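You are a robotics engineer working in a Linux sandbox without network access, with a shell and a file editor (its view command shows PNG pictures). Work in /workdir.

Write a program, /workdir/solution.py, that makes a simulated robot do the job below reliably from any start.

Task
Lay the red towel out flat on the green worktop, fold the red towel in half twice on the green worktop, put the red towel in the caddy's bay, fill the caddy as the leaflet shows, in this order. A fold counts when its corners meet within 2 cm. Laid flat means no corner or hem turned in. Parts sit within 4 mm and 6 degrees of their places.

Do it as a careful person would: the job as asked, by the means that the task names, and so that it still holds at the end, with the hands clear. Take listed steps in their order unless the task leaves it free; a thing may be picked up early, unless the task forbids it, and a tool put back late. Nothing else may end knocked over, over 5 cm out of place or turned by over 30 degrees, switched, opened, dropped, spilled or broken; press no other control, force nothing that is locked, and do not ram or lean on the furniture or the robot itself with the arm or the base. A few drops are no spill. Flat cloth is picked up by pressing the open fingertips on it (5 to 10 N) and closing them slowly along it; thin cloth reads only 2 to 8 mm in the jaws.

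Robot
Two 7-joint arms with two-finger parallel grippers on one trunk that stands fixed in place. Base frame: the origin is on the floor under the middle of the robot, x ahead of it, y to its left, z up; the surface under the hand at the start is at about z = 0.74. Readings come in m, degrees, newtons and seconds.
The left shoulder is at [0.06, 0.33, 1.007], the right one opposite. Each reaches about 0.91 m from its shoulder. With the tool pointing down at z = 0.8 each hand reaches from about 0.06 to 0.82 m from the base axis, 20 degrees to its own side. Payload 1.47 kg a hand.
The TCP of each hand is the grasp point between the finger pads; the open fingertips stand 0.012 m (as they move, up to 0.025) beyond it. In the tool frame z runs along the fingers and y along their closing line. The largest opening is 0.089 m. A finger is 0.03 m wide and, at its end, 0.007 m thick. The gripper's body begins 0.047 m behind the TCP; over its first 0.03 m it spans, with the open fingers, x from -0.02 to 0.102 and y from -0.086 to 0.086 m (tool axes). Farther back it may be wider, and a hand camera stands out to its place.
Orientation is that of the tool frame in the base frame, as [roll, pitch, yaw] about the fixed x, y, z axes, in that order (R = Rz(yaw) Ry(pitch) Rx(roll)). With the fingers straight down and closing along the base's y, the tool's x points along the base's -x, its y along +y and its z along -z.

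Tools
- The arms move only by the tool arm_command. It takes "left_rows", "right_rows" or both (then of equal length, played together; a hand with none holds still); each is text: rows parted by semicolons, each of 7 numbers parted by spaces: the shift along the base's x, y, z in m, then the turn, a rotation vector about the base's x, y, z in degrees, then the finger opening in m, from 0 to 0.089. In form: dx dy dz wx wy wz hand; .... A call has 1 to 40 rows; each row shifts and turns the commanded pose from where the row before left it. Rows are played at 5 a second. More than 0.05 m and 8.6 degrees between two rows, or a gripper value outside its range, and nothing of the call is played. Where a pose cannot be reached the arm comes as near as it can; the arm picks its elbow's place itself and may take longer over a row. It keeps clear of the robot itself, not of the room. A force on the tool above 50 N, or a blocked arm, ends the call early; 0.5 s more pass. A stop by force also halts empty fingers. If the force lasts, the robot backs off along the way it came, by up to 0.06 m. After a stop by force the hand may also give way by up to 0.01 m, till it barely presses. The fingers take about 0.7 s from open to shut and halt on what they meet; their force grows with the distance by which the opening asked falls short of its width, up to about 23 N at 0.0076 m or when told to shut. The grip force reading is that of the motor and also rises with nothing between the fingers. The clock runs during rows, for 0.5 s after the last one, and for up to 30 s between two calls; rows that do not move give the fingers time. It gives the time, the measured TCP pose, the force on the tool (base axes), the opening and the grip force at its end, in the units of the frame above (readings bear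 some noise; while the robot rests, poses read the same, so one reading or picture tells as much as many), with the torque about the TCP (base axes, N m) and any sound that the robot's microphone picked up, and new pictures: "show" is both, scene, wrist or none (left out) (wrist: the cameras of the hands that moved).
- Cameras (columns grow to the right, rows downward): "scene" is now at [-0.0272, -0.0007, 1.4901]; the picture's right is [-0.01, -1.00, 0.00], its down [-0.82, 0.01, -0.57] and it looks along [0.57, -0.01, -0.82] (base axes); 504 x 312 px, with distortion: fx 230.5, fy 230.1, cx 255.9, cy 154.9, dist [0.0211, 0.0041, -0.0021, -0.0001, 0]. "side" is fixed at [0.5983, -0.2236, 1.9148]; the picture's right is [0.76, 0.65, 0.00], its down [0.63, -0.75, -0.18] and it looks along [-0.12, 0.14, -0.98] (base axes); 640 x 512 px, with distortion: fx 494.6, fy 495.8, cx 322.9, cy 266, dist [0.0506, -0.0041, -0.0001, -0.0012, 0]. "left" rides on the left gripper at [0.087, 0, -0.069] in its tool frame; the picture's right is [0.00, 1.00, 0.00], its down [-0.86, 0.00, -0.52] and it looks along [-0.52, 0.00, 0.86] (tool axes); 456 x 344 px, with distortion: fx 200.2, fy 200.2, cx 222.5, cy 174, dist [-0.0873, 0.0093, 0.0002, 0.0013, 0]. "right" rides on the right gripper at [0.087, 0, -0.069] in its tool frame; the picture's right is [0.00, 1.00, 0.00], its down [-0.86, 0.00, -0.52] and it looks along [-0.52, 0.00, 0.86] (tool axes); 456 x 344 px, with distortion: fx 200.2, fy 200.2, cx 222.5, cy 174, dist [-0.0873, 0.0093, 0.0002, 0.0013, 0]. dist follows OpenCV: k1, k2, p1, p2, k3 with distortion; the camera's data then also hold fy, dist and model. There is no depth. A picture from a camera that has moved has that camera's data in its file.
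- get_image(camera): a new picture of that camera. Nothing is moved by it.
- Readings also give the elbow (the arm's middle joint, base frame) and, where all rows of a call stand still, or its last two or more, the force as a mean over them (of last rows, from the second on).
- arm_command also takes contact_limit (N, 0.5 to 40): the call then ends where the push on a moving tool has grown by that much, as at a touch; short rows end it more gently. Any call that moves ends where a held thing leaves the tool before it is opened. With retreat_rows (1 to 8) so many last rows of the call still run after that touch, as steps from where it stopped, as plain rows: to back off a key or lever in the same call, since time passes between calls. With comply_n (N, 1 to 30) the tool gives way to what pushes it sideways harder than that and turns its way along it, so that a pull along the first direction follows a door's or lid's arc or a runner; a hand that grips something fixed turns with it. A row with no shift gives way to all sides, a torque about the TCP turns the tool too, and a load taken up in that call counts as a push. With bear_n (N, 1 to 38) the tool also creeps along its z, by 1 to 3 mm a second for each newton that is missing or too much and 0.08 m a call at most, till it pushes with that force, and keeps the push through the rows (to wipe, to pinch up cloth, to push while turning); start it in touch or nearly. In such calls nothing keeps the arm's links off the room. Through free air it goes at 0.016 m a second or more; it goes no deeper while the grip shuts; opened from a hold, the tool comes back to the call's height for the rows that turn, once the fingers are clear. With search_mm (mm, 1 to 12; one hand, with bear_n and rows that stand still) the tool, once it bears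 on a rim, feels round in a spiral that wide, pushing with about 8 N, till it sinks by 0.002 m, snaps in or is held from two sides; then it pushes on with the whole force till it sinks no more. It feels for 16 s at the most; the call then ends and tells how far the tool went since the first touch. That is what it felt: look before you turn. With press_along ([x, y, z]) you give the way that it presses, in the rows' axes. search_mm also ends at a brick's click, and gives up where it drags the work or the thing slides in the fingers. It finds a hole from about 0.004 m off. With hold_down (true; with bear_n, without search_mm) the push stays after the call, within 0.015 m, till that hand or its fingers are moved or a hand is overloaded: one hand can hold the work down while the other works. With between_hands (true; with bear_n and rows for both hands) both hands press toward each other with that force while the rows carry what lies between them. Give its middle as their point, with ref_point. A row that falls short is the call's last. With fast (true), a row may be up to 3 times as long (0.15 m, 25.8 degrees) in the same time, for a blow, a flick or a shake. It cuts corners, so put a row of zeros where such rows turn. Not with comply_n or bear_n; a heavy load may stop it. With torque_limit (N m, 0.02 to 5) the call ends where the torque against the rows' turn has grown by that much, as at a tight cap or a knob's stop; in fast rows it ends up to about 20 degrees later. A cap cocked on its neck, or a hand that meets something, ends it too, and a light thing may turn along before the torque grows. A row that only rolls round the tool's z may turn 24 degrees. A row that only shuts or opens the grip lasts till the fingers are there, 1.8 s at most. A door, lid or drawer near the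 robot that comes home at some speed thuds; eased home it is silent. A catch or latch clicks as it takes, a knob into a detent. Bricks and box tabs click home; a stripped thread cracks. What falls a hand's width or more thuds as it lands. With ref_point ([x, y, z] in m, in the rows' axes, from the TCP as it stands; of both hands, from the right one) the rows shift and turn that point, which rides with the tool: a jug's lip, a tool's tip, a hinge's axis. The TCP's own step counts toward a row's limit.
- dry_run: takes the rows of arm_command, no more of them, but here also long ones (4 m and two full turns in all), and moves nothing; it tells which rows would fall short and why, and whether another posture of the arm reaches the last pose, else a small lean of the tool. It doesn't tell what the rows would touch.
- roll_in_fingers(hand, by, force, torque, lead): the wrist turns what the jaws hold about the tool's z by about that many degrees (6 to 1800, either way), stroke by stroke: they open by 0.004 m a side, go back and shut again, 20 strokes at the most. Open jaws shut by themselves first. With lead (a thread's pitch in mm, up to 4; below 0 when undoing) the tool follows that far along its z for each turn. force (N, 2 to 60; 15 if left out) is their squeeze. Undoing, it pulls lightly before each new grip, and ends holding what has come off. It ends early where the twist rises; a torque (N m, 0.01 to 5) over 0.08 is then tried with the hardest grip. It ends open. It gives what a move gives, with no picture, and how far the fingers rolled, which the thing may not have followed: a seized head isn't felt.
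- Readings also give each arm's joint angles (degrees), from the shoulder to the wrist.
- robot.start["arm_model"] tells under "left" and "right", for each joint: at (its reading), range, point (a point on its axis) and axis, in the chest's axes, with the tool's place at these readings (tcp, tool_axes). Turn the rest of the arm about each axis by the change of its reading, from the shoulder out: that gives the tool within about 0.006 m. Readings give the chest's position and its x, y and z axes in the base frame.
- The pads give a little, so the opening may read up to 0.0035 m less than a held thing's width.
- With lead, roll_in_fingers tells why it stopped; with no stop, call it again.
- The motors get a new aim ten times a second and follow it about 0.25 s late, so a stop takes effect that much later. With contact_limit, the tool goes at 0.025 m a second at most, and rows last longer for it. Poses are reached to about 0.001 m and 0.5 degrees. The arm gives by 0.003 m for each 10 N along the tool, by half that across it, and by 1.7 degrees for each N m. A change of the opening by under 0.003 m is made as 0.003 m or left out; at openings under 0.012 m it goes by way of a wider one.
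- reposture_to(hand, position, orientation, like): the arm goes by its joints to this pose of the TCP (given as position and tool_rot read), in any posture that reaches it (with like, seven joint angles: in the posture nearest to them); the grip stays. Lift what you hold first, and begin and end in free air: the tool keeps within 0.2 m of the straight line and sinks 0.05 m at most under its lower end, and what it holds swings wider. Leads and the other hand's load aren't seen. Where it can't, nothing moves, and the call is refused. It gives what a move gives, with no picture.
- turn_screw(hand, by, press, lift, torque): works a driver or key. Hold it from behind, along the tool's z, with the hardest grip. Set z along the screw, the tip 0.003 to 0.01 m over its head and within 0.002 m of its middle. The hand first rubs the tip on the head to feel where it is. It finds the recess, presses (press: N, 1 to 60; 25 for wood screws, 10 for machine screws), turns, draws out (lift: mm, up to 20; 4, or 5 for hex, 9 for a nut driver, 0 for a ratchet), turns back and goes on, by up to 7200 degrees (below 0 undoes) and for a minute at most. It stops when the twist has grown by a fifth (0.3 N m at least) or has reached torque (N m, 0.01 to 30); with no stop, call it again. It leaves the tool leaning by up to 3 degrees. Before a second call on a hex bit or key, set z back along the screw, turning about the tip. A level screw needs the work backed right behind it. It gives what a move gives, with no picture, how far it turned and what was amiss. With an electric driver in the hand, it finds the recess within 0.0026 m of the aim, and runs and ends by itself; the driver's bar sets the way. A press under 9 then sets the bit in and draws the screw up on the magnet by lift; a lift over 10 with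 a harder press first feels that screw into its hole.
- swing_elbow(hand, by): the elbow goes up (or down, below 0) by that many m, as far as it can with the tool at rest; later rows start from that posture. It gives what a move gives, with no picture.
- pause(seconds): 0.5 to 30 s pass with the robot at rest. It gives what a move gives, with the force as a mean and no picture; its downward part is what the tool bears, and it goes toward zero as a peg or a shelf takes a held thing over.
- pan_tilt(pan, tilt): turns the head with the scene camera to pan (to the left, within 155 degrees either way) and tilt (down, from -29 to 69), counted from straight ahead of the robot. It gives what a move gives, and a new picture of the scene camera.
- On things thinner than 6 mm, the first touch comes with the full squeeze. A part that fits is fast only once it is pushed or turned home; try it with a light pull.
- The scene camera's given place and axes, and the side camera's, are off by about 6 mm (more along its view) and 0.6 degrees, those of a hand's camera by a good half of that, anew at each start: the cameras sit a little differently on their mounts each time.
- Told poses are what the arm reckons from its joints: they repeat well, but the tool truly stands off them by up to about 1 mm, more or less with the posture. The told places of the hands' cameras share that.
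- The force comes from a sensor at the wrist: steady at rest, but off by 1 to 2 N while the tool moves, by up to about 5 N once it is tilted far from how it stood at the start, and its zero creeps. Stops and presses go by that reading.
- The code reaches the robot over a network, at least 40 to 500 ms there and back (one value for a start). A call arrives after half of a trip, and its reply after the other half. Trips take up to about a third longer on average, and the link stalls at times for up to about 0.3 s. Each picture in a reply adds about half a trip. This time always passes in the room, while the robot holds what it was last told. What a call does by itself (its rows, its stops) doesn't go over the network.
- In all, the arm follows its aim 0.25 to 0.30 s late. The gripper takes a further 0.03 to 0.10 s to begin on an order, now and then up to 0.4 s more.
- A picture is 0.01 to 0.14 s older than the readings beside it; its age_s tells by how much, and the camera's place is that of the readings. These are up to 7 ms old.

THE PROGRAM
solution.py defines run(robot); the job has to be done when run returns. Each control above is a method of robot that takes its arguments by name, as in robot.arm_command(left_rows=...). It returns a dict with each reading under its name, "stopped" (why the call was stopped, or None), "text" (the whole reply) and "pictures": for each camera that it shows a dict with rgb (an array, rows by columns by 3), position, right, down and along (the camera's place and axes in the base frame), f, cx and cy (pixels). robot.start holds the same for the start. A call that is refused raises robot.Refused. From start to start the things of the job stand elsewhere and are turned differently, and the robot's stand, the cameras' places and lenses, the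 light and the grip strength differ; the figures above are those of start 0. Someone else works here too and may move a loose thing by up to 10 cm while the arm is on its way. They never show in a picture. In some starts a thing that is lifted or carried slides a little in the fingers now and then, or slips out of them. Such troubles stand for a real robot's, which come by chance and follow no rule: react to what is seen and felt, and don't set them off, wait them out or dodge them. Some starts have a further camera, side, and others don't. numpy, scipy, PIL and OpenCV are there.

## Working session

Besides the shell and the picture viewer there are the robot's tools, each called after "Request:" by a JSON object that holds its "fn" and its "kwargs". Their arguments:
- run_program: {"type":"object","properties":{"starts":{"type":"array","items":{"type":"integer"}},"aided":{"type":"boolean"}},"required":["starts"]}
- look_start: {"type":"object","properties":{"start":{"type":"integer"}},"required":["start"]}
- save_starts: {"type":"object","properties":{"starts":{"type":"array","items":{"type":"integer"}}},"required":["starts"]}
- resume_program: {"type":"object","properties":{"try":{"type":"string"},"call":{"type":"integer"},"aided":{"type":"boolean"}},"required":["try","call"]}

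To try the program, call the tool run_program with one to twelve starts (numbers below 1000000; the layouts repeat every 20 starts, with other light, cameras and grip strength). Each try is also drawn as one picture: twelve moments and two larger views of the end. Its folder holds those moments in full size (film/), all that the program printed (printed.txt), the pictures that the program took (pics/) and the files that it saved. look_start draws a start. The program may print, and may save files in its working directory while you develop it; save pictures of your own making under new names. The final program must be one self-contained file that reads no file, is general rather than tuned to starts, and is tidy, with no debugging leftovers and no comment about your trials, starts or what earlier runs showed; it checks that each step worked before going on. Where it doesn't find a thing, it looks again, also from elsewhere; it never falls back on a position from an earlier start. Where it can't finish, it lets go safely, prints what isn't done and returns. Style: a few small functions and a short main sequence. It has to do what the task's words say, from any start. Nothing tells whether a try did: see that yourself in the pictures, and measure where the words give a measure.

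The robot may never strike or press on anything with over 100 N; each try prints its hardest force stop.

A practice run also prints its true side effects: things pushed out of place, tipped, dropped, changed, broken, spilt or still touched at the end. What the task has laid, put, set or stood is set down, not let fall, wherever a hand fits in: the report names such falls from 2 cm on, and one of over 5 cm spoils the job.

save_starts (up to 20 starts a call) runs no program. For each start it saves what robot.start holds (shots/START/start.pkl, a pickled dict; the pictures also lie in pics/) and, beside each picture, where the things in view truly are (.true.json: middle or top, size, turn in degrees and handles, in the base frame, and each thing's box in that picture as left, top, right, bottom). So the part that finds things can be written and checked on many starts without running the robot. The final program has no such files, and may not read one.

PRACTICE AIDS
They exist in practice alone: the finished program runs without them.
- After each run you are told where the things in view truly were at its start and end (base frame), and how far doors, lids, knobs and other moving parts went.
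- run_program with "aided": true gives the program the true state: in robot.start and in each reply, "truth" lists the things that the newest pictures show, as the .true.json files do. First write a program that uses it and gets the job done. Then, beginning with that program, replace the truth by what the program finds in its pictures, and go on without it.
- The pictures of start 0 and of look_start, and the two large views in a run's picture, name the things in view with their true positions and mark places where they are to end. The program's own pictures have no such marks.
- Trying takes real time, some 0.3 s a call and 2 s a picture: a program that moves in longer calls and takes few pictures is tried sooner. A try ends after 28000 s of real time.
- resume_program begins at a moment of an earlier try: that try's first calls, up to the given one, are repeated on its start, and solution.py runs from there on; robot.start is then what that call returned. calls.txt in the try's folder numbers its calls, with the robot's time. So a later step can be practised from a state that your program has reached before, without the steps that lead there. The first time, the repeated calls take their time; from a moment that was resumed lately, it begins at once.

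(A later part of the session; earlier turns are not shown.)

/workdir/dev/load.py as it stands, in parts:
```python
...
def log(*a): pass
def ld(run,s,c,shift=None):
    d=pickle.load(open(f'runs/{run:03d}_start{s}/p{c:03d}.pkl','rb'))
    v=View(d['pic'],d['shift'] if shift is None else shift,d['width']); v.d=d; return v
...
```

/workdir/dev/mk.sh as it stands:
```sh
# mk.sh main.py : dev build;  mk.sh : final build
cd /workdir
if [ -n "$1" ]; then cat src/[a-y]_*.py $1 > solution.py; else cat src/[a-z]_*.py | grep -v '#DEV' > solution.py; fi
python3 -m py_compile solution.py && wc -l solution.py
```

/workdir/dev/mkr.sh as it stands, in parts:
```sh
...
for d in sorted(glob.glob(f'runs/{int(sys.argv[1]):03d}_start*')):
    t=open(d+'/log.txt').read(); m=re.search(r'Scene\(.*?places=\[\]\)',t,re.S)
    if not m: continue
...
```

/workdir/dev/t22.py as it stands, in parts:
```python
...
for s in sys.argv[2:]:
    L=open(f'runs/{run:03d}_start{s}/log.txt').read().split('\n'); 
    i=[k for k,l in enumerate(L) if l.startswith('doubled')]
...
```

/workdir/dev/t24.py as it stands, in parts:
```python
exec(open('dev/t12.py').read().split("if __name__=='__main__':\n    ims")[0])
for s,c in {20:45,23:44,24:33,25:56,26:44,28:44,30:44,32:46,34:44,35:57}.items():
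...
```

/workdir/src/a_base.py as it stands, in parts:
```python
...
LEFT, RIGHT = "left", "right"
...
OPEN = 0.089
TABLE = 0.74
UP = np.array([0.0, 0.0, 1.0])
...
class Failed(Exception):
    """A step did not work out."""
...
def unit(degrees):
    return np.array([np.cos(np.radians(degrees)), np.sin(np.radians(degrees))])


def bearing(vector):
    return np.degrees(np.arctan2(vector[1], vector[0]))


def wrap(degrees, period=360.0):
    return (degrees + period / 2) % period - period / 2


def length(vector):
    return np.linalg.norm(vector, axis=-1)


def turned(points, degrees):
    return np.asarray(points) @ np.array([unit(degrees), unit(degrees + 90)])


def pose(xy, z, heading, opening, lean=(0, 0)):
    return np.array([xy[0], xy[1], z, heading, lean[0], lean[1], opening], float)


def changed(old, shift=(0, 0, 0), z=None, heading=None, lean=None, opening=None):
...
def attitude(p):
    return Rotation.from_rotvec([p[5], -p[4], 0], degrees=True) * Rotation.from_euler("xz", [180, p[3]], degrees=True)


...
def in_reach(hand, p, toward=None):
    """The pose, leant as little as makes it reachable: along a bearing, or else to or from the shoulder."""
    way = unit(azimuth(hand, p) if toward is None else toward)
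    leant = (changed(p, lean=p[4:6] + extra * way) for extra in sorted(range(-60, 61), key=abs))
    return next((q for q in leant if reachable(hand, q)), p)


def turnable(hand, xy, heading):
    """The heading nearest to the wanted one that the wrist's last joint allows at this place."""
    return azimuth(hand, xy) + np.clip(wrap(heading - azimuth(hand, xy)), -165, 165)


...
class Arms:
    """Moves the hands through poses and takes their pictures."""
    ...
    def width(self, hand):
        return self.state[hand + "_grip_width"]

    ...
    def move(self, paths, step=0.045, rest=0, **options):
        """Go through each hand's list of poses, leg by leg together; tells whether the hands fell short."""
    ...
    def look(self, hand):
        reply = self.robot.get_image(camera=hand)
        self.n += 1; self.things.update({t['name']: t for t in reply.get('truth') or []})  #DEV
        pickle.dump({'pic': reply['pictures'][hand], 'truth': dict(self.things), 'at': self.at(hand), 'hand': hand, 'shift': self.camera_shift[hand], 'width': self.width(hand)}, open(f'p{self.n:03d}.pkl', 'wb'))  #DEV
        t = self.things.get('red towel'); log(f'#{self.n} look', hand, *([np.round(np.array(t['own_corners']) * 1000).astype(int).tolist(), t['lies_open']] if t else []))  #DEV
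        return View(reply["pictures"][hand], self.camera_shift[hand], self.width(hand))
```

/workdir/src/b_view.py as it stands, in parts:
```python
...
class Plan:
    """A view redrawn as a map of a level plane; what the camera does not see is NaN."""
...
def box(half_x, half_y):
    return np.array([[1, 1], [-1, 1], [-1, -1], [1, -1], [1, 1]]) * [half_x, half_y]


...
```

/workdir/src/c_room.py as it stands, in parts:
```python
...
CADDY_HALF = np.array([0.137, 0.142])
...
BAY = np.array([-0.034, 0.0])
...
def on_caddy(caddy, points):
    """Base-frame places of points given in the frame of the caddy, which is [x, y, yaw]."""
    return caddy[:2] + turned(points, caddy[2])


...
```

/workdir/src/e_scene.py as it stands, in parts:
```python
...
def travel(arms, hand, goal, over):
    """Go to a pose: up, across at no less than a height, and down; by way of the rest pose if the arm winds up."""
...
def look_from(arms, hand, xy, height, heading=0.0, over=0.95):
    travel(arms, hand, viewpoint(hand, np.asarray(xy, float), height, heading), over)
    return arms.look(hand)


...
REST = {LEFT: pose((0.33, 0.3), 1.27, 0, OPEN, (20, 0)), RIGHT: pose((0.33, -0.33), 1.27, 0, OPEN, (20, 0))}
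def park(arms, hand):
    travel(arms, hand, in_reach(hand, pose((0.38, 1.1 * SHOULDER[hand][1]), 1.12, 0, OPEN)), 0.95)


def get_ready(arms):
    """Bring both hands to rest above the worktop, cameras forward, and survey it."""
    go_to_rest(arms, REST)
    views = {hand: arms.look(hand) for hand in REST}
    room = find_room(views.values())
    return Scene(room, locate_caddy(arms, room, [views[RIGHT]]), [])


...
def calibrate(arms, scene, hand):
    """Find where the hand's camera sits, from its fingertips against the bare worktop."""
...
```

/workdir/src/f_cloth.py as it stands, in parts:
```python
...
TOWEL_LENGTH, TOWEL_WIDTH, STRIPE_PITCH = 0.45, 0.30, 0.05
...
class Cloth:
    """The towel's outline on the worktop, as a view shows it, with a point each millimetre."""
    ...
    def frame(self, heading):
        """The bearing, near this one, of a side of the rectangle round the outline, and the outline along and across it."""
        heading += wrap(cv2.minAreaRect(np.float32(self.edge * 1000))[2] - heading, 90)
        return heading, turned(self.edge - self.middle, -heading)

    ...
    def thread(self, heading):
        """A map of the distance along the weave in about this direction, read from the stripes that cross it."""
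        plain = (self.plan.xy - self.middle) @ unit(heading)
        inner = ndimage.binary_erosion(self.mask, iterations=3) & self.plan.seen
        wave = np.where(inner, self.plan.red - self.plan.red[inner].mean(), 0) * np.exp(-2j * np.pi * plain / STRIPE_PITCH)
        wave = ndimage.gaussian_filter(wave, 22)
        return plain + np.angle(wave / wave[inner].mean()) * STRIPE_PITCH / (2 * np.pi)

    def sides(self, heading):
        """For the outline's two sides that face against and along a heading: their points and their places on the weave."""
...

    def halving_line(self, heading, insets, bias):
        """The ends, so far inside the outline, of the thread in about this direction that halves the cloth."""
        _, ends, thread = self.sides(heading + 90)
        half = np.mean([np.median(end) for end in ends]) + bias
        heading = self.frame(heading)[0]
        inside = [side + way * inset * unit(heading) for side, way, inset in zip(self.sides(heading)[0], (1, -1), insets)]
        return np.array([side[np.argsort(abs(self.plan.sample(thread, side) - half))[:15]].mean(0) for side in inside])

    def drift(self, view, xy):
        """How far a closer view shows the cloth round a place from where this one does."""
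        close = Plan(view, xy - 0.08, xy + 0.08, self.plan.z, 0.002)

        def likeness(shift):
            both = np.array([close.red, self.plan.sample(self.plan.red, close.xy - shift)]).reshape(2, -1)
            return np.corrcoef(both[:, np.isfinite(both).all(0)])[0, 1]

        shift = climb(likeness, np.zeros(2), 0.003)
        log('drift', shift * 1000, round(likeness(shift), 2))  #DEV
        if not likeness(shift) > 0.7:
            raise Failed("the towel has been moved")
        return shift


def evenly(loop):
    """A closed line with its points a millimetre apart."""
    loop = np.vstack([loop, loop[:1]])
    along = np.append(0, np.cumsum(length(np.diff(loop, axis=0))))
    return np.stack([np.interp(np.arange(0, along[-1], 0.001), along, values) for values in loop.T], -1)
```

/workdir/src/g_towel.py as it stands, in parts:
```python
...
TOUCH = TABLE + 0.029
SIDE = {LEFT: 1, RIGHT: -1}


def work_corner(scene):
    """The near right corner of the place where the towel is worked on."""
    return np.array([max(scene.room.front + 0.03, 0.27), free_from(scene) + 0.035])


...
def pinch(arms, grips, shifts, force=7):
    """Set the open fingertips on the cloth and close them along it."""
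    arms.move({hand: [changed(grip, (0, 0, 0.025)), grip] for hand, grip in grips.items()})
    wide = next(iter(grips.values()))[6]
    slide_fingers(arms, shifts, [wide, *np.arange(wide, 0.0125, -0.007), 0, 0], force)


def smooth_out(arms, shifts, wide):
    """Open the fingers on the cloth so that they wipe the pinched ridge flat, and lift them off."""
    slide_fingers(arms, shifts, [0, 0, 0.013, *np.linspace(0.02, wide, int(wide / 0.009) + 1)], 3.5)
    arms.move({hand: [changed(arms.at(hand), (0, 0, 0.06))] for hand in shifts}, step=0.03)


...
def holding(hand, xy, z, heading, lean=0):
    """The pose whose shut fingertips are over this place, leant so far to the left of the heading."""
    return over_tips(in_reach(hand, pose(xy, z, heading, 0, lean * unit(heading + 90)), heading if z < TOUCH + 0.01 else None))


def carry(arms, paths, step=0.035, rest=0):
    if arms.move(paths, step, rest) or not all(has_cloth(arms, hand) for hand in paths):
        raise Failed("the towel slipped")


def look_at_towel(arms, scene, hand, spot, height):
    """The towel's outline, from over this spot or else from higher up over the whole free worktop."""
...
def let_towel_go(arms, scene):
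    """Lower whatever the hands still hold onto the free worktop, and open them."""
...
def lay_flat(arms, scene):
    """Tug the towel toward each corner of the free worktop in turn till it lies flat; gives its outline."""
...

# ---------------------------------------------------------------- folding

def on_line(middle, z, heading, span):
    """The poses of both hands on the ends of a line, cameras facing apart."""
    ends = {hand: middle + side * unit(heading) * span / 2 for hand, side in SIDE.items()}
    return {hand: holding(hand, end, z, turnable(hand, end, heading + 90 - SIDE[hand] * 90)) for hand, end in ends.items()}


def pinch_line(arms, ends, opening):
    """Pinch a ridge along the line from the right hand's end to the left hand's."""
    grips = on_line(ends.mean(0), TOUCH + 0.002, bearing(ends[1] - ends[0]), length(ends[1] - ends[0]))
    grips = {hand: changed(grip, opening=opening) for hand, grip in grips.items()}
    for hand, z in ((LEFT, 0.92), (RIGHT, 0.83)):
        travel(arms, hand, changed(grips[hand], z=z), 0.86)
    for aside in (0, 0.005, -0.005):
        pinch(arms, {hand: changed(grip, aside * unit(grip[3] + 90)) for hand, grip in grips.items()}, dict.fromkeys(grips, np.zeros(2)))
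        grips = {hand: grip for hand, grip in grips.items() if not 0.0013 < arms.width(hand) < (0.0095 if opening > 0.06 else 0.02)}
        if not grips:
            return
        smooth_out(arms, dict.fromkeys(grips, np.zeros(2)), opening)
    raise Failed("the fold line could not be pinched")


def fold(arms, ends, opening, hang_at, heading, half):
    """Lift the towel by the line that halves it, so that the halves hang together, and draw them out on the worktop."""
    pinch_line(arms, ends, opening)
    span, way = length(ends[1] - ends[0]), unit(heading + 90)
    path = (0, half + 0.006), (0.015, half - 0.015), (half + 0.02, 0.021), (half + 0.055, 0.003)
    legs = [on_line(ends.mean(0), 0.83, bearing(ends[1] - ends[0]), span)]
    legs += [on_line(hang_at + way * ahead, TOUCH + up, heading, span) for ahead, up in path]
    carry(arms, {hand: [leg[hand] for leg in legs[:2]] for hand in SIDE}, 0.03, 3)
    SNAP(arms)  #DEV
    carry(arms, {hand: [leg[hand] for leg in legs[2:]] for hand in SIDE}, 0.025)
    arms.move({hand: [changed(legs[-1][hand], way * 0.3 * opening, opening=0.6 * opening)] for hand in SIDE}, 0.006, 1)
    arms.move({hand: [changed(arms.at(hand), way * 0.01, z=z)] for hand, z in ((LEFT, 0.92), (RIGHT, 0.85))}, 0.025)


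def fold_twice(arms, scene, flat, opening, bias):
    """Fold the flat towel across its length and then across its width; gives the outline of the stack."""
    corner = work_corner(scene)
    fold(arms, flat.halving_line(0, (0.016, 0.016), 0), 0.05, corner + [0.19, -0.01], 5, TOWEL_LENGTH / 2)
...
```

```bash
cd /workdir
cp src/g_towel.py dev/g_towel_045.py
python3 - <<'P'
s=open('src/g_towel.py').read()
s=s[:s.index('# ---------------------------------------------------------------- folding')]
s+='''# ---------------------------------------------------------------- folding

def fingertips(p):
    return p[:3] + 0.025 * attitude(p).apply(UP)


def tipped(point, heading, opening=0, lean=(0, 0)):
    """The pose whose fingertips are at this point."""
    p = pose(point, point[2], heading, opening, lean)
    return changed(p, p[:3] - fingertips(p))


def on_line(middle, z, heading, span):
    """The poses of both hands on the ends of a line, cameras facing apart."""
    ends = {hand: middle + side * unit(heading) * span / 2 for hand, side in SIDE.items()}
    return {hand: holding(hand, end, z, turnable(hand, end, heading + 90 - SIDE[hand] * 90)) for hand, end in ends.items()}


def pinch_ridge(arms, cloth, grips):
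    """Pinch the cloth with both hands at these poses, set right by a close look."""
    for hand, z in ((LEFT, 0.92), (RIGHT, 0.83)):
        travel(arms, hand, changed(grips[hand], z=z), 0.86)
    arms.move({hand: [changed(grip, z=0.83)] for hand, grip in grips.items()})
    grips = {hand: changed(grip, cloth.drift(arms.look(hand), grip[:2]), opening=RIDGE) for hand, grip in grips.items()}
    log('aim', [np.round(g[:2]*1000,1).tolist() for g in grips.values()])  #DEV
    for aside in (0, 0.003, -0.003):
        pinch(arms, {hand: changed(grip, aside * unit(grip[3] + 90)) for hand, grip in grips.items()}, dict.fromkeys(grips, np.zeros(2)))
        log('pinched', [arms.width(h) for h in grips])  #DEV
        grips = {hand: grip for hand, grip in grips.items() if not 0.0013 < arms.width(hand) < 0.008}
        if not grips:
            return
        smooth_out(arms, dict.fromkeys(grips, np.zeros(2)), RIDGE)
    raise Failed("the fold line could not be pinched")


def fold_lengthwise(arms, scene, flat):
    """Lift the towel by its long middle line, so that the halves hang together, and draw them out as a strip."""
    ends = flat.halving_line(90, 0.016)
    span, heading = length(ends[1] - ends[0]), bearing(ends[1] - ends[0])
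    pinch_ridge(arms, flat, on_line(ends.mean(0), TOUCH + 0.002, heading, span))
    hang_at, half = work_corner(scene) + [0.21, TOWEL_LENGTH / 2], TOWEL_WIDTH / 2
    path = (0, half + 0.006), (0.015, half - 0.015), (half + 0.02, 0.021), (half + 0.055, 0.003)
    legs = [on_line(ends.mean(0), 0.83, heading, span)] + [on_line(hang_at - [back, 0], TOUCH + up, 90, span) for back, up in path]
    carry(arms, {hand: [leg[hand] for leg in legs[:2]] for hand in SIDE}, 0.03, 3)
    carry(arms, {hand: [leg[hand] for leg in legs[2:]] for hand in SIDE}, 0.025)
    arms.move({LEFT: [changed(legs[-1][LEFT], (-0.3 * RIDGE, 0), opening=0.6 * RIDGE)]}, 0.006, 1)
    arms.move({LEFT: [changed(arms.at(LEFT), (-0.01, 0), z=0.92)]}, 0.025)
    SNAP(arms, 'doubled')  #DEV


def take_end(arms):
    """Change the right hand's hold from the strip's corner to the middle of its end, with the left hand's help."""
    corner = np.append(fingertips(arms.at(RIGHT))[:2] + [0.04, 0], TABLE + 0.075)
    carry(arms, {RIGHT: [tipped(corner, -90)]}, 0.02)
    astride = tipped(corner + [0, 0.036, -0.035], 90, 0.07, (0, -45))
    away = -0.09 * attitude(astride).apply(UP)
    travel(arms, LEFT, changed(astride, away), 0.9)
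    arms.move({LEFT: [astride]}, 0.02)
    carry(arms, {LEFT: [changed(astride, opening=0.03), changed(astride, opening=0)]}, rest=2)
    arms.move({RIGHT: [tipped(corner, -90, 0.025)]}, rest=1)
    arms.move({RIGHT: [tipped(corner + [0, -0.05, 0.03], -90, 0.025)]}, 0.025)
    rise = np.array([0.03, 0, 0.137])
    take = tipped(corner + rise + [0, -0.003, -0.057], -90, 0.08, (0, 70))
    arms.move({RIGHT: [changed(take, -0.09 * attitude(take).apply(UP))]})
    carry(arms, {LEFT: [changed(astride, rise, opening=0)]}, 0.025, 2)
    arms.look(RIGHT)  #DEV
    arms.move({RIGHT: [take]}, 0.02)
    carry(arms, {RIGHT: [changed(take, opening=0.03), changed(take, opening=0)]}, rest=2)
    log('pinched', [arms.width(h) for h in SIDE])  #DEV
    arms.move({LEFT: [changed(astride, rise, opening=0.03)]}, rest=1)
    arms.move({LEFT: [changed(astride, rise + away, opening=0.03)]}, 0.025)
    arms.look(RIGHT)  #DEV


def draw_strip(arms, scene):
    """Draw the strip straight, up to the caddy; gives the far corner of its free end and its bearing."""
    park(arms, LEFT)
    x, y, _ = fingertips(arms.at(RIGHT))
    goal = on_caddy(scene.caddy, box(*CADDY_HALF))[:, 1].max() - 0.03
    carry(arms, {RIGHT: [tipped((x, y - 0.03, TABLE + 0.19), -90), tipped((x, goal, TABLE + 0.17), 0)]}, 0.025)
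    strip = look_at_towel(arms, scene, LEFT, (x + 0.02, goal + 0.29), 0.3)
    park(arms, LEFT)
    return strip.far_left()


def fold_over(arms, corner, heading, margins):
    """Turn the held end over onto the free one, again till the stripes show that they meet, and let go."""
    def at(across, along, z):
        return tipped(np.append(corner + turned([across, along], heading + 90), TABLE + z), heading - 90)

    hold, half = np.array([0.07, 0.045]), TOWEL_LENGTH / 2 - 0.005
    for attempt in range(4):
        across, reach = hold[0], half - hold[1]
        back = [at(across, half - 0.75 * reach, 0.55 * reach), at(across, half - 0.2 * reach, 0.95 * reach), at(across, half + 0.04, 0.9 * reach)]
        arc = [at(across, half - ahead * reach, up * reach) for ahead, up in ((0, 1.1), (0.63, 0.8), (0.88, 0.45), (0.95, 0.2))]
        carry(arms, {RIGHT: (back if attempt else []) + arc + [at(*hold, 0.016)]}, 0.02, 1)
        beyond = overhang(arms.look(RIGHT), corner, heading + 90, margins)
        log('landing', hold * 1000, beyond * 1000)  #DEV
        if length(beyond) < 0.005:
            break
        hold += beyond * [1.3, 1]
    here, way = arms.at(RIGHT), unit(heading)
    arms.move({RIGHT: [changed(here, 0.008 * way, opening=0.02)]}, rest=2)
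    arms.move({RIGHT: [changed(here, 0.045 * way, z=here[2] + up, opening=0.02) for up in (0, 0.07)]}, 0.012)


def fold_twice(arms, scene, flat):
    """Fold the flat towel along its length and then across it; gives the outline of the stack."""
    fold_lengthwise(arms, scene, flat)
    take_end(arms)
    corner, heading = draw_strip(arms, scene)
    log('corner', corner * 1000, heading, flat.margins() * 1000)  #DEV
    fold_over(arms, corner, heading, flat.margins())
    stack = look_at_towel(arms, scene, RIGHT, corner + turned([0.075, 0.1], heading + 90), 0.27)
    log('stack', np.ptp(stack.frame(0)[1], axis=0) * 1000)  #DEV
    return stack


# ---------------------------------------------------------------- stowing

def stow(arms, scene, stack):
    """Take the stack by the end with its corners and draw it into the bay, in over the caddy's rim."""
    corner, heading = stack.far_left()
    grip = pose(corner + turned([0.018 + 0.044, 0.02], heading + 90), TOUCH + 0.005, heading, OPEN)
    travel(arms, RIGHT, changed(grip, z=0.84), 0.86)
    pinch(arms, {RIGHT: grip}, {RIGHT: 0.044 * unit(heading - 90)}, 10)
    log('pinched', [arms.width(RIGHT)])  #DEV
    SNAP(arms, 'gripped')  #DEV
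    way = -45 + wrap(scene.caddy[2] + 90 + 45, 180)
    here = arms.at(RIGHT)

    def over_bay(ahead, z, lean):
        return in_reach(RIGHT, pose(on_caddy(scene.caddy, BAY) + turned([ahead, -0.035], way), z, way, 0, lean * unit(way)), way)

    lifted = [in_reach(RIGHT, changed(here, ahead * unit(here[3]), z=z, lean=lean * unit(here[3])), here[3])
              for ahead, z, lean in ((0, 0.82, 0), (0, 1.0, 20))]
    carry(arms, {RIGHT: lifted + [over_bay(-0.1, 1.03, 30)]}, 0.03, 2)
    SNAP(arms, 'hanging')  #DEV
    carry(arms, {RIGHT: [over_bay(-0.1, 0.95, 30), over_bay(-0.01, 0.85, 25), over_bay(0.06, 0.8, 20), over_bay(0.085, 0.783, 15)]}, 0.02)
    SNAP(arms, 'in bay')  #DEV
    smooth_out(arms, {RIGHT: 0.044 * unit(way + 90)}, 0.088)
    look_from(arms, RIGHT, on_caddy(scene.caddy, BAY), 0.3); log('stowed')  #DEV
'''
s=s.replace("SIDE = {LEFT: 1, RIGHT: -1}\n","SIDE = {LEFT: 1, RIGHT: -1}\nRIDGE = 0.052\n")
open('src/g_towel.py','w').write(s)
f=open('src/f_cloth.py').read()
f=f.replace("""        return plain + np.angle(wave / wave[inner].mean()) * STRIPE_PITCH / (2 * np.pi)
""","""        usual = wave[inner].mean()
        return plain + (np.angle(usual) + np.angle(wave / usual)) * STRIPE_PITCH / (2 * np.pi)
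""")
f=f.replace("def halving_line(self, heading, insets, bias):","def halving_line(self, heading, inset):").replace("for end in ends]) + bias","for end in ends])")
f=f.replace("for side, way, inset in zip(self.sides(heading)[0], (1, -1), insets)]","for side, way in zip(self.sides(heading)[0], (1, -1))]")
f=f.replace('''    def drift(self''','''    def margins(self):
        """The places on the weave of the near side and of the right end."""
        return np.array([np.median(self.sides(heading)[1][0]) for heading in (0, 90)])

    def far_left(self):
        """The corner between the outline's far side and its left end, and the bearing of that side."""
        tip, heading = self.edge[(self.edge @ unit(55)).argmax()], 90.0
        for reach in (0.03, 0.012, 0.006):
            across, along = turned(self.edge - tip, -heading - 90).T
            side, end = (abs(across) < reach) & (abs(along - 0.085) < 0.07), (abs(along) < reach) & (abs(across - 0.05) < 0.035)
            if min(side.sum(), end.sum()) < 30:
                raise Failed("the towel's end is out of shape")
            slope, offset = np.polyfit(along[side], across[side], 1)
            tip, heading = tip + turned([offset, np.median(along[end])], heading + 90), heading - np.degrees(slope)
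        return tip, heading

    def drift(self''')
f=f.replace('''def evenly(loop):''','''def overhang(view, corner, heading, margins):
    """How far a top layer with these margins reaches beyond the sides that leave a corner along and across a heading."""
    plan = Plan(view, corner - 0.2, corner + 0.2, TABLE + 0.006)
    local = turned(plan.xy - corner, -heading)
    window = plan.seen & (abs(local - [0.065, 0.125]) < 0.05).all(-1) & (plan.red > 0.1)
    if window.sum() < 2000:
        raise Failed("the fold did not come to lie on the towel")
    pale = np.maximum(np.median(plan.red[window]) - plan.red[window], 0)
    wave = -pale @ np.exp(-2j * np.pi * local[window] / STRIPE_PITCH)
    return wrap(np.angle(wave) * STRIPE_PITCH / (2 * np.pi) - margins, STRIPE_PITCH)


def evenly(loop):''')
open('src/f_cloth.py','w').write(f)
P
cat > dev/zs.py <<'P'
import re
TRY,START=map(int,re.findall(r'(\d+)_start(\d+)',os.getcwd())[0])
def SNAP(arms,tag=''):
    r=arms.robot.get_image(camera='scene'); arms.n+=1
    cv2.imwrite(f'h{arms.n:03d}.png',r['pictures']['scene']['rgb'][...,::-1])
    for t in r.get('truth') or []:
        if t['name']=='red towel': arms.things['red towel']=t; log(f'#{arms.n} snap',np.round(np.array(t['own_corners'])*1000).astype(int).tolist(),tag)
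P
cat dev/load.py; head -20 dev/t26.py; grep -n "look\|flat\|laid" runs/037_start50/log.txt | tail -22 | cut -c1-150
```

```text
import glob,sys
for f in sorted(glob.glob('src/[a-y]_*.py')): exec(compile(open(f).read(),f,'exec'))
def log(*a): pass
def ld(run,s,c,shift=None):
    d=pickle.load(open(f'runs/{run:03d}_start{s}/p{c:03d}.pkl','rb'))
    v=View(d['pic'],d['shift'] if shift is None else shift,d['width']); v.d=d; return v
def calls(run,s): return [int(f[-7:-4]) for f in sorted(glob.glob(f'runs/{run:03d}_start{s}/p[0-9]*.pkl'))]
def tile(ims,cols,out='a'):
    H=max(i.shape[0] for i in ims);W=max(i.shape[1] for i in ims)
    ims=[cv2.copyMakeBorder(i,0,H-i.shape[0],0,W-i.shape[1],0) for i in ims]
    while len(ims)%cols: ims.append(ims[0]*0)
    cv2.imwrite('view/'+out+'.png',np.vstack([np.hstack(ims[i:i+cols]) for i in range(0,len(ims),cols)]))
S19=(2,3,5,6,9,11,12,13,14,15,17,18)
import sys,re,glob,numpy as np
run=int(sys.argv[1])
for d in sorted(glob.glob(f'runs/{run:03d}_start*')):
    C=None; prev=None
    for l in open(d+'/log.txt'):
        m=re.match(r'#(\d+) (look \w+|snap) (\[\[.*?\]\])(.*)',l)
        if m: C=np.array(eval(m[3]))[:,:2]*1.0
        if l.startswith('aim') and prev is None:
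            prev=C; u=(C[2]+C[3]-C[0]-C[1])/2; u/=np.linalg.norm(u)
            print(d[-3:],'shear',round((C[1]-C[0])@u,1),round((C[2]-C[3])@u,1),'sides',[round(np.linalg.norm(C[i]-C[i-1])) for i in range(4)],'u',u.round(2),end=' ')
        if l.startswith('F1') or 'F1 hang' in l: print('hang',round((C[1]-C[0])@u,1),round((C[2]-C[3])@u,1),end=' ')
        if l.startswith('doubled'): print('doubled',C[1]-C[0],C[2]-C[3])
32:#26 look left [[422, 319, 741], [418, 97, 742], [786, 286, 741], [726, 525, 741]] 0.93
34:#28 look left [[422, 319, 741], [418, 97, 742], [786, 286, 741], [726, 525, 741]] 0.93
41:#34 look left [[426, 359, 741], [371, 113, 742], [715, 33, 741], [832, 251, 741]] 0.84
43:#36 look left [[426, 359, 741], [371, 113, 742], [715, 33, 741], [832, 251, 741]] 0.84
50:#42 look left [[386, 515, 741], [309, 285, 680], [639, 78, 741], [780, 335, 741]] 0.95
58:#49 look left [[481, 486, 741], [314, 341, 644], [375, -12, 741], [653, 85, 741]] 0.85
65:#55 look left [[735, 516, 741], [445, 565, 742], [367, 141, 741], [653, 87, 741]] 0.99
66:flat 3.0 [0.296 0.44 ]
72:#61 look left [[700, 435, 741], [411, 462, 742], [368, 29, 741], [660, 3, 741]] 0.99
73:laid
74:flat 3.9 [0.297 0.441]
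79:#66 look left [[700, 435, 741], [411, 462, 742], [368, 29, 741], [660, 3, 741]] 0.99
81:#67 look right [[700, 435, 741], [411, 462, 742], [368, 29, 741], [660, 3, 741]] 0.99
87:#70 look left [[689, 437, 741], [429, 463, 742], [384, 27, 741], [643, 2, 741]] 0.91
88:#71 look right [[689, 437, 741], [429, 463, 742], [384, 27, 741], [643, 2, 741]] 0.91
96:#79 look left [[491, 457, 742], [489, 456, 741], [485, 18, 741], [492, 20, 742]] 0.51
100:#82 look left [[491, 457, 742], [489, 456, 741], [485, 18, 741], [492, 20, 742]] 0.51
106:#85 look left [[500, 437, 742], [498, 437, 741], [494, 37, 741], [500, 39, 742]] 0.46
110:#89 snap [[552, 89, 745], [540, 72, 741], [543, 68, 743], [544, 70, 745]] F2 laid 45
114:#93 snap [[541, 84, 741], [544, 75, 742], [542, 67, 744], [540, 70, 746]] F2 laid 0
118:#97 snap [[538, 85, 741], [541, 74, 742], [544, 67, 743], [543, 70, 745]] F2 laid 45
122:#101 look left [[538, 84, 741], [541, 73, 742], [544, 66, 743], [543, 69, 745]] 0.26
```

```bash
cd /workdir; cat > dev/t27.py <<'P'
exec(open('dev/load.py').read())
import re
def scene_of(run,s):
    t=open(f'runs/{run:03d}_start{s}/log.txt').read(); m=re.search(r'Scene\(.*?places=\[\]\)',t,re.S)
    return eval(' '.join(m[0].replace('array','np.array').split()))
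if __name__=='__main__':
    sc=scene_of(37,50)
    flat=Cloth(ld(37,50,61),sc); m=flat.margins(); print(m*1000)
    for c in (26,34):
        try: print(Cloth(ld(45,50,c),sc).far_left())
        except Failed as e: print(e)
    for c in (29,31,34): print(c,overhang(ld(45,50,c),np.array([0.487,0.249]),175,m)*1000)
P
python3 dev/t27.py
```

```text
[-169.09  -239.856]
(array([0.487, 0.249]), np.float64(96.82569427588044))
(array([0.486, 0.278]), np.float64(95.33117108619888))
29 [24.405 15.306]
31 [18.739 18.592]
34 [21.311 14.167]
```

```bash
cd /workdir; sed -i 's/,175,m/,186.8,m/' dev/t27.py; python3 dev/t27.py
```

```text
[-169.09  -239.856]
(array([0.487, 0.249]), np.float64(96.82569427588044))
(array([0.486, 0.278]), np.float64(95.33117108619888))
29 [  0.639 -24.069]
31 [ -2.125 -22.647]
34 [ -3.271 -20.924]
```

```bash
cd /workdir; cat > dev/m4.py <<'P'
def run(robot):
    arms=Arms(robot)
    try:
        scene=get_ready(arms); log(scene)
        for h in REST: calibrate(arms,scene,h)
        stow(arms,scene,fold_twice(arms,scene,lay_flat(arms,scene)))
    except Failed as e: print(e); log('FAILED',e); SNAP(arms,'failed'); let_towel_go(arms,scene)
P
cat dev/zs.py dev/m4.py > dev/x12.py; sh dev/mk.sh dev/x12.py
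```

```text
1264 solution.py
```

Request:
{"fn": "run_program", "kwargs": {"starts": [39,43,44,46,48,50,55,58,60,67,69,73], "aided": true}}

```text
start 39: the program ran to its end; ended at 373 s after 134 calls; force stops 0; side effects: none; picture: runs/046_start39/film.png
truly, at the start (base frame, m): red towel middle [0.614, 0.35, 0.757], its own corners [[0.556, 0.387, 0.741], [0.571, 0.246, 0.741], [0.704, 0.239, 0.741], [0.74, 0.451, 0.742]], 33% lying open; green worktop top [0.61, -0.05, 0.74], turned 90.0 degrees; caddy's bay top [0.495, -0.28, 0.746], turned -92.0 degrees; barbecue caddy middle [0.494, -0.314, 0.757], turned -92.0 degrees; ketchup bottle middle [0.427, -0.507, 0.818], turned 169.0 degrees; mustard bottle middle [0.44, -0.645, 0.818], turned -40.0 degrees; salt pot middle [0.579, -0.561, 0.781], turned -112.0 degrees; pepper pot middle [0.591, -0.629, 0.781], turned -107.0 degrees
truly, at the end (base frame, m): red towel middle [0.507, -0.296, 0.754], its own corners [[0.61, -0.336, 0.747], [0.616, -0.323, 0.75], [0.617, -0.318, 0.752], [0.608, -0.308, 0.747]], 24% lying open; green worktop top [0.61, -0.05, 0.74], turned 90.0 degrees; caddy's bay top [0.495, -0.28, 0.746], turned -92.0 degrees; barbecue caddy middle [0.494, -0.314, 0.757], turned -92.0 degrees; ketchup bottle middle [0.427, -0.507, 0.818], turned 169.0 degrees; mustard bottle middle [0.44, -0.645, 0.818], turned -40.0 degrees; salt pot middle [0.579, -0.561, 0.781], turned -112.0 degrees; pepper pot middle [0.591, -0.629, 0.781], turned -107.0 degrees; leaflet middle [0.771, -0.353, 0.873], turned -92.0 degrees

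start 43: the program ran to its end; ended at 386 s after 160 calls; force stops 0; side effects: none; picture: runs/046_start43/film.png
truly, at the start (base frame, m): red towel middle [0.557, 0.456, 0.757], its own corners [[0.528, 0.535, 0.741], [0.451, 0.417, 0.741], [0.555, 0.313, 0.741], [0.725, 0.423, 0.741]], 34% lying open; green worktop top [0.56, 0.0, 0.74], turned 90.0 degrees; caddy's bay top [0.465, -0.241, 0.746], turned -87.0 degrees; barbecue caddy middle [0.466, -0.275, 0.757], turned -87.0 degrees; ketchup bottle middle [0.433, -0.594, 0.818], turned 78.0 degrees; mustard bottle middle [0.336, -0.513, 0.818], turned -176.0 degrees; salt pot middle [0.457, -0.489, 0.781], turned -4.0 degrees; pepper pot middle [0.558, -0.584, 0.781], turned 102.0 degrees
truly, at the end (base frame, m): red towel middle [0.474, -0.241, 0.753], its own corners [[0.593, -0.263, 0.749], [0.591, -0.263, 0.747], [0.593, -0.266, 0.752], [0.593, -0.268, 0.75]], 24% lying open; green worktop top [0.56, 0.0, 0.74], turned 90.0 degrees; caddy's bay top [0.465, -0.241, 0.746], turned -87.0 degrees; barbecue caddy middle [0.466, -0.275, 0.757], turned -87.0 degrees; ketchup bottle middle [0.433, -0.594, 0.818], turned 78.0 degrees; mustard bottle middle [0.336, -0.513, 0.818], turned -176.0 degrees; salt pot middle [0.457, -0.489, 0.781], turned -4.0 degrees; pepper pot middle [0.558, -0.584, 0.781], turned 102.0 degrees; leaflet middle [0.729, -0.355, 0.873], turned -89.0 degrees

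start 44: the program ran to its end; ended at 244 s after 104 calls; force stops 0; side effects: none; picture: runs/046_start44/film.png
truly, at the start (base frame, m): red towel middle [0.388, 0.388, 0.757], its own corners [[0.362, 0.458, 0.741], [0.262, 0.346, 0.741], [0.398, 0.252, 0.741], [0.566, 0.396, 0.741]], 37% lying open; green worktop top [0.46, 0.0, 0.74], turned 90.0 degrees; caddy's bay top [0.352, -0.199, 0.746], turned -82.0 degrees; barbecue caddy middle [0.357, -0.233, 0.757], turned -82.0 degrees; ketchup bottle middle [0.325, -0.621, 0.818], turned 20.0 degrees; mustard bottle middle [0.445, -0.474, 0.818], turned 52.0 degrees; salt pot middle [0.445, -0.58, 0.781], turned 120.0 degrees; pepper pot middle [0.325, -0.516, 0.781], turned -9.0 degrees; leaflet middle [0.634, -0.34, 0.873], turned -90.0 degrees
truly, at the end (base frame, m): red towel middle [0.355, -0.221, 0.758], its own corners [[0.483, -0.233, 0.747], [0.395, -0.218, 0.747], [0.48, -0.246, 0.75], [0.483, -0.235, 0.748]], 24% lying open; green worktop top [0.46, 0.0, 0.74], turned 90.0 degrees; caddy's bay top [0.352, -0.199, 0.746], turned -82.0 degrees; barbecue caddy middle [0.357, -0.233, 0.757], turned -82.0 degrees; ketchup bottle middle [0.325, -0.621, 0.818], turned 20.0 degrees; mustard bottle middle [0.445, -0.474, 0.818], turned 52.0 degrees; salt pot middle [0.445, -0.58, 0.781], turned 120.0 degrees; pepper pot middle [0.325, -0.516, 0.781], turned -9.0 degrees; leaflet middle [0.634, -0.34, 0.873], turned -90.0 degrees

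start 46: the program ran to its end; ended at 279 s after 105 calls; force stops 0; side effects: none; picture: runs/046_start46/film.png
truly, at the start (base frame, m): red towel middle [0.547, 0.381, 0.757], its own corners [[0.506, 0.434, 0.741], [0.43, 0.304, 0.741], [0.553, 0.224, 0.741], [0.695, 0.439, 0.741]], 35% lying open; green worktop top [0.56, -0.05, 0.74], turned 90.0 degrees; caddy's bay top [0.463, -0.212, 0.746], turned -89.0 degrees; barbecue caddy middle [0.463, -0.246, 0.757], turned -89.0 degrees; ketchup bottle middle [0.455, -0.509, 0.818], turned 122.0 degrees; mustard bottle middle [0.391, -0.653, 0.818], turned -141.0 degrees; salt pot middle [0.473, -0.661, 0.781], turned -30.0 degrees; pepper pot middle [0.572, -0.514, 0.781], turned 95.0 degrees
truly, at the end (base frame, m): red towel middle [0.407, -0.171, 0.759], its own corners [[0.559, -0.286, 0.747], [0.561, -0.273, 0.747], [0.438, -0.041, 0.743], [0.435, -0.042, 0.741]], 35% lying open; green worktop top [0.56, -0.05, 0.74], turned 90.0 degrees; caddy's bay top [0.463, -0.212, 0.746], turned -89.0 degrees; barbecue caddy middle [0.463, -0.246, 0.757], turned -89.0 degrees; ketchup bottle middle [0.455, -0.509, 0.818], turned 122.0 degrees; mustard bottle middle [0.391, -0.653, 0.818], turned -141.0 degrees; salt pot middle [0.473, -0.661, 0.781], turned -30.0 degrees; pepper pot middle [0.572, -0.514, 0.781], turned 95.0 degrees; leaflet middle [0.734, -0.39, 0.873], turned -90.0 degrees

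start 48: the program ran to its end; ended at 267 s after 104 calls; force stops 0; side effects: none; picture: runs/046_start48/film.png
truly, at the start (base frame, m): red towel middle [0.552, 0.279, 0.759], its own corners [[0.498, 0.333, 0.741], [0.463, 0.2, 0.741], [0.589, 0.159, 0.741], [0.71, 0.315, 0.741]], 30% lying open; green worktop top [0.61, -0.1, 0.74], turned 90.0 degrees; caddy's bay top [0.525, -0.334, 0.746], turned -180.0 degrees; barbecue caddy middle [0.491, -0.335, 0.757], turned -180.0 degrees; ketchup bottle middle [0.471, -0.525, 0.818], turned -9.0 degrees; mustard bottle middle [0.595, -0.568, 0.818], turned 14.0 degrees; salt pot middle [0.638, -0.655, 0.781], turned 160.0 degrees; pepper pot middle [0.428, -0.629, 0.781], turned 45.0 degrees; leaflet middle [0.783, -0.49, 0.873], turned -90.0 degrees
truly, at the end (base frame, m): red towel middle [0.492, -0.339, 0.759], its own corners [[0.469, -0.43, 0.757], [0.48, -0.414, 0.755], [0.482, -0.422, 0.757], [0.485, -0.434, 0.759]], 20% lying open; green worktop top [0.61, -0.1, 0.74], turned 90.0 degrees; caddy's bay top [0.525, -0.334, 0.746], turned -180.0 degrees; barbecue caddy middle [0.491, -0.335, 0.757], turned -180.0 degrees; ketchup bottle middle [0.471, -0.525, 0.818], turned -9.0 degrees; mustard bottle middle [0.595, -0.568, 0.818], turned 14.0 degrees; salt pot middle [0.638, -0.655, 0.781], turned 160.0 degrees; pepper pot middle [0.428, -0.629, 0.781], turned 45.0 degrees; leaflet middle [0.783, -0.49, 0.873], turned -90.0 degrees

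start 50: the program ran to its end; ended at 251 s after 107 calls; force stops 0; side effects: none; picture: runs/046_start50/film.png
truly, at the start (base frame, m): red towel middle [0.553, 0.315, 0.758], its own corners [[0.49, 0.348, 0.741], [0.478, 0.2, 0.742], [0.646, 0.228, 0.741], [0.682, 0.42, 0.741]], 33% lying open; green worktop top [0.61, -0.1, 0.74], turned 90.0 degrees; caddy's bay top [0.501, -0.291, 0.746], turned -94.0 degrees; barbecue caddy middle [0.498, -0.325, 0.757], turned -94.0 degrees; ketchup bottle middle [0.406, -0.661, 0.818], turned 102.0 degrees; mustard bottle middle [0.494, -0.585, 0.818], turned -156.0 degrees; salt pot middle [0.634, -0.576, 0.781], turned -107.0 degrees; pepper pot middle [0.655, -0.66, 0.781], turned -117.0 degrees; leaflet middle [0.768, -0.32, 0.873], turned -92.0 degrees
truly, at the end (base frame, m): red towel middle [0.525, 0.306, 0.741], its own corners [[0.379, 0.526, 0.741], [0.305, 0.253, 0.692], [0.665, 0.086, 0.741], [0.779, 0.355, 0.741]], 97% lying open; green worktop top [0.61, -0.1, 0.74], turned 90.0 degrees; caddy's bay top [0.501, -0.291, 0.746], turned -94.0 degrees; barbecue caddy middle [0.498, -0.325, 0.757], turned -94.0 degrees; ketchup bottle middle [0.406, -0.661, 0.818], turned 102.0 degrees; mustard bottle middle [0.494, -0.585, 0.818], turned -156.0 degrees; salt pot middle [0.634, -0.576, 0.781], turned -107.0 degrees; pepper pot middle [0.655, -0.66, 0.781], turned -117.0 degrees; leaflet middle [0.768, -0.32, 0.873], turned -92.0 degrees
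the towel did not come to lie flat

start 55: the program ran to its end; ended at 278 s after 105 calls; force stops 0; side effects: none; picture: runs/046_start55/film.png
truly, at the start (base frame, m): red towel middle [0.66, 0.312, 0.757], its own corners [[0.624, 0.391, 0.741], [0.568, 0.255, 0.742], [0.686, 0.185, 0.741], [0.804, 0.343, 0.741]], 31% lying open; green worktop top [0.66, -0.1, 0.74], turned 90.0 degrees; caddy's bay top [0.541, -0.271, 0.746], turned -91.0 degrees; barbecue caddy middle [0.541, -0.305, 0.757], turned -91.0 degrees; ketchup bottle middle [0.502, -0.676, 0.818], turned -179.0 degrees; mustard bottle middle [0.548, -0.515, 0.818], turned -57.0 degrees; salt pot middle [0.647, -0.497, 0.781], turned -50.0 degrees; pepper pot middle [0.47, -0.562, 0.781], turned 12.0 degrees
truly, at the end (base frame, m): red towel middle [0.544, -0.289, 0.758], its own corners [[0.637, -0.321, 0.748], [0.636, -0.299, 0.758], [0.643, -0.312, 0.748], [0.655, -0.303, 0.758]], 21% lying open; green worktop top [0.66, -0.1, 0.74], turned 90.0 degrees; caddy's bay top [0.541, -0.271, 0.746], turned -91.0 degrees; barbecue caddy middle [0.541, -0.305, 0.757], turned -91.0 degrees; ketchup bottle middle [0.502, -0.676, 0.818], turned -179.0 degrees; mustard bottle middle [0.548, -0.515, 0.818], turned -57.0 degrees; salt pot middle [0.647, -0.497, 0.781], turned -50.0 degrees; pepper pot middle [0.47, -0.562, 0.781], turned 12.0 degrees; leaflet middle [0.822, -0.41, 0.873], turned -89.0 degrees

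start 58: the program ran to its end; ended at 324 s after 129 calls; force stops 0; side effects: none; picture: runs/046_start58/film.png
truly, at the start (base frame, m): red towel middle [0.547, 0.271, 0.758], its own corners [[0.525, 0.339, 0.741], [0.443, 0.228, 0.743], [0.547, 0.119, 0.741], [0.706, 0.265, 0.741]], 32% lying open; green worktop top [0.56, -0.1, 0.74], turned 90.0 degrees; caddy's bay top [0.508, -0.367, 0.746], turned 177.0 degrees; barbecue caddy middle [0.474, -0.365, 0.757], turned 177.0 degrees; ketchup bottle middle [0.533, -0.56, 0.818], turned -79.0 degrees; mustard bottle middle [0.473, -0.696, 0.818], turned 105.0 degrees; salt pot middle [0.468, -0.564, 0.781], turned 99.0 degrees; pepper pot middle [0.36, -0.676, 0.781], turned 166.0 degrees; leaflet middle [0.734, -0.44, 0.873], turned -90.0 degrees
truly, at the end (base frame, m): red towel middle [0.489, -0.321, 0.765], its own corners [[0.5, -0.425, 0.747], [0.518, -0.203, 0.749], [0.441, -0.468, 0.749], [0.449, -0.469, 0.747]], 26% lying open; green worktop top [0.56, -0.1, 0.74], turned 90.0 degrees; caddy's bay top [0.508, -0.367, 0.746], turned 177.0 degrees; barbecue caddy middle [0.474, -0.365, 0.757], turned 177.0 degrees; ketchup bottle middle [0.533, -0.56, 0.818], turned -79.0 degrees; mustard bottle middle [0.473, -0.696, 0.818], turned 105.0 degrees; salt pot middle [0.468, -0.564, 0.781], turned 99.0 degrees; pepper pot middle [0.36, -0.676, 0.781], turned 166.0 degrees; leaflet middle [0.734, -0.44, 0.873], turned -90.0 degrees

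start 60: the program ran to its end; ended at 287 s after 108 calls; force stops 0; side effects: none; picture: runs/046_start60/film.png
truly, at the start (base frame, m): red towel middle [0.486, 0.391, 0.755], its own corners [[0.424, 0.437, 0.741], [0.395, 0.29, 0.742], [0.565, 0.272, 0.741], [0.647, 0.469, 0.741]], 37% lying open; green worktop top [0.56, 0.0, 0.74], turned 90.0 degrees; caddy's bay top [0.453, -0.216, 0.746], turned -96.0 degrees; barbecue caddy middle [0.45, -0.25, 0.757], turned -96.0 degrees; ketchup bottle middle [0.454, -0.467, 0.818], turned -83.0 degrees; mustard bottle middle [0.458, -0.546, 0.818], turned -80.0 degrees; salt pot middle [0.379, -0.552, 0.781], turned 153.0 degrees; pepper pot middle [0.361, -0.473, 0.781], turned -17.0 degrees; leaflet middle [0.729, -0.312, 0.873], turned -90.0 degrees
truly, at the end (base frame, m): red towel middle [0.428, -0.234, 0.759], its own corners [[0.522, -0.286, 0.747], [0.457, -0.303, 0.747], [0.557, -0.276, 0.748], [0.559, -0.274, 0.747]], 23% lying open; green worktop top [0.56, 0.0, 0.74], turned 90.0 degrees; caddy's bay top [0.453, -0.216, 0.746], turned -96.0 degrees; barbecue caddy middle [0.45, -0.25, 0.757], turned -96.0 degrees; ketchup bottle middle [0.454, -0.467, 0.818], turned -83.0 degrees; mustard bottle middle [0.458, -0.546, 0.818], turned -80.0 degrees; salt pot middle [0.379, -0.552, 0.781], turned 153.0 degrees; pepper pot middle [0.361, -0.473, 0.781], turned -17.0 degrees; leaflet middle [0.729, -0.312, 0.873], turned -90.0 degrees

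start 67: the program ran to its end; ended at 292 s after 120 calls; force stops 0; side effects: none; picture: runs/046_start67/film.png
truly, at the start (base frame, m): red towel middle [0.484, 0.405, 0.76], its own corners [[0.425, 0.471, 0.741], [0.392, 0.336, 0.752], [0.519, 0.285, 0.741], [0.594, 0.481, 0.741]], 29% lying open; green worktop top [0.46, 0.05, 0.74], turned 90.0 degrees; caddy's bay top [0.34, -0.209, 0.746], turned -91.0 degrees; barbecue caddy middle [0.339, -0.243, 0.757], turned -91.0 degrees; ketchup bottle middle [0.371, -0.457, 0.818], turned 166.0 degrees; mustard bottle middle [0.236, -0.434, 0.818], turned 91.0 degrees; salt pot middle [0.444, -0.472, 0.781], turned 55.0 degrees; pepper pot middle [0.329, -0.525, 0.781], turned 179.0 degrees; leaflet middle [0.608, -0.285, 0.873], turned -89.0 degrees
truly, at the end (base frame, m): red towel middle [0.335, -0.217, 0.753], its own corners [[0.441, -0.26, 0.747], [0.425, -0.268, 0.747], [0.453, -0.258, 0.747], [0.452, -0.23, 0.747]], 26% lying open; green worktop top [0.46, 0.05, 0.74], turned 90.0 degrees; caddy's bay top [0.34, -0.209, 0.746], turned -91.0 degrees; barbecue caddy middle [0.339, -0.243, 0.757], turned -91.0 degrees; ketchup bottle middle [0.371, -0.457, 0.818], turned 166.0 degrees; mustard bottle middle [0.236, -0.434, 0.818], turned 91.0 degrees; salt pot middle [0.444, -0.472, 0.781], turned 55.0 degrees; pepper pot middle [0.329, -0.525, 0.781], turned 179.0 degrees; leaflet middle [0.608, -0.285, 0.873], turned -89.0 degrees

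start 69: the program ran to its end; ended at 345 s after 136 calls; force stops 0; side effects: none; picture: runs/046_start69/film.png
truly, at the start (base frame, m): red towel middle [0.417, 0.258, 0.759], its own corners [[0.351, 0.309, 0.741], [0.337, 0.15, 0.741], [0.509, 0.174, 0.741], [0.535, 0.375, 0.741]], 32% lying open; green worktop top [0.46, -0.1, 0.74], turned 90.0 degrees; caddy's bay top [0.346, -0.265, 0.746], turned -87.0 degrees; barbecue caddy middle [0.347, -0.299, 0.757], turned -87.0 degrees; ketchup bottle middle [0.308, -0.537, 0.818], turned 100.0 degrees; mustard bottle middle [0.375, -0.609, 0.818], turned 76.0 degrees; salt pot middle [0.482, -0.538, 0.781], turned 148.0 degrees; pepper pot middle [0.326, -0.692, 0.781], turned 61.0 degrees; leaflet middle [0.634, -0.44, 0.873], turned -90.0 degrees
truly, at the end (base frame, m): red towel middle [0.352, -0.271, 0.752], its own corners [[0.465, -0.308, 0.751], [0.471, -0.304, 0.751], [0.468, -0.304, 0.749], [0.464, -0.3, 0.747]], 25% lying open; green worktop top [0.46, -0.1, 0.74], turned 90.0 degrees; caddy's bay top [0.346, -0.265, 0.746], turned -87.0 degrees; barbecue caddy middle [0.347, -0.299, 0.757], turned -87.0 degrees; ketchup bottle middle [0.308, -0.537, 0.818], turned 100.0 degrees; mustard bottle middle [0.375, -0.609, 0.818], turned 76.0 degrees; salt pot middle [0.482, -0.538, 0.781], turned 148.0 degrees; pepper pot middle [0.326, -0.692, 0.781], turned 61.0 degrees; leaflet middle [0.634, -0.44, 0.873], turned -90.0 degrees

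start 73: the program ran to its end; ended at 254 s after 105 calls; force stops 0; side effects: none; picture: runs/046_start73/film.png
truly, at the start (base frame, m): red towel middle [0.636, 0.329, 0.757], its own corners [[0.572, 0.376, 0.741], [0.568, 0.236, 0.741], [0.712, 0.213, 0.741], [0.807, 0.415, 0.741]], 35% lying open; green worktop top [0.66, -0.05, 0.74], turned 90.0 degrees; caddy's bay top [0.568, -0.23, 0.746], turned -97.0 degrees; barbecue caddy middle [0.564, -0.263, 0.757], turned -97.0 degrees; ketchup bottle middle [0.502, -0.673, 0.818], turned -18.0 degrees; mustard bottle middle [0.445, -0.602, 0.818], turned -175.0 degrees; salt pot middle [0.657, -0.513, 0.781], turned -95.0 degrees; pepper pot middle [0.431, -0.471, 0.781], turned -17.0 degrees
truly, at the end (base frame, m): red towel middle [0.578, -0.24, 0.752], its own corners [[0.677, -0.3, 0.747], [0.686, -0.285, 0.749], [0.685, -0.281, 0.748], [0.686, -0.276, 0.748]], 25% lying open; green worktop top [0.66, -0.05, 0.74], turned 90.0 degrees; caddy's bay top [0.568, -0.23, 0.746], turned -97.0 degrees; barbecue caddy middle [0.564, -0.263, 0.757], turned -97.0 degrees; ketchup bottle middle [0.502, -0.673, 0.818], turned -18.0 degrees; mustard bottle middle [0.445, -0.602, 0.818], turned -175.0 degrees; salt pot middle [0.657, -0.513, 0.781], turned -95.0 degrees; pepper pot middle [0.431, -0.471, 0.781], turned -17.0 degrees; leaflet middle [0.834, -0.39, 0.873], turned -90.0 degrees
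```

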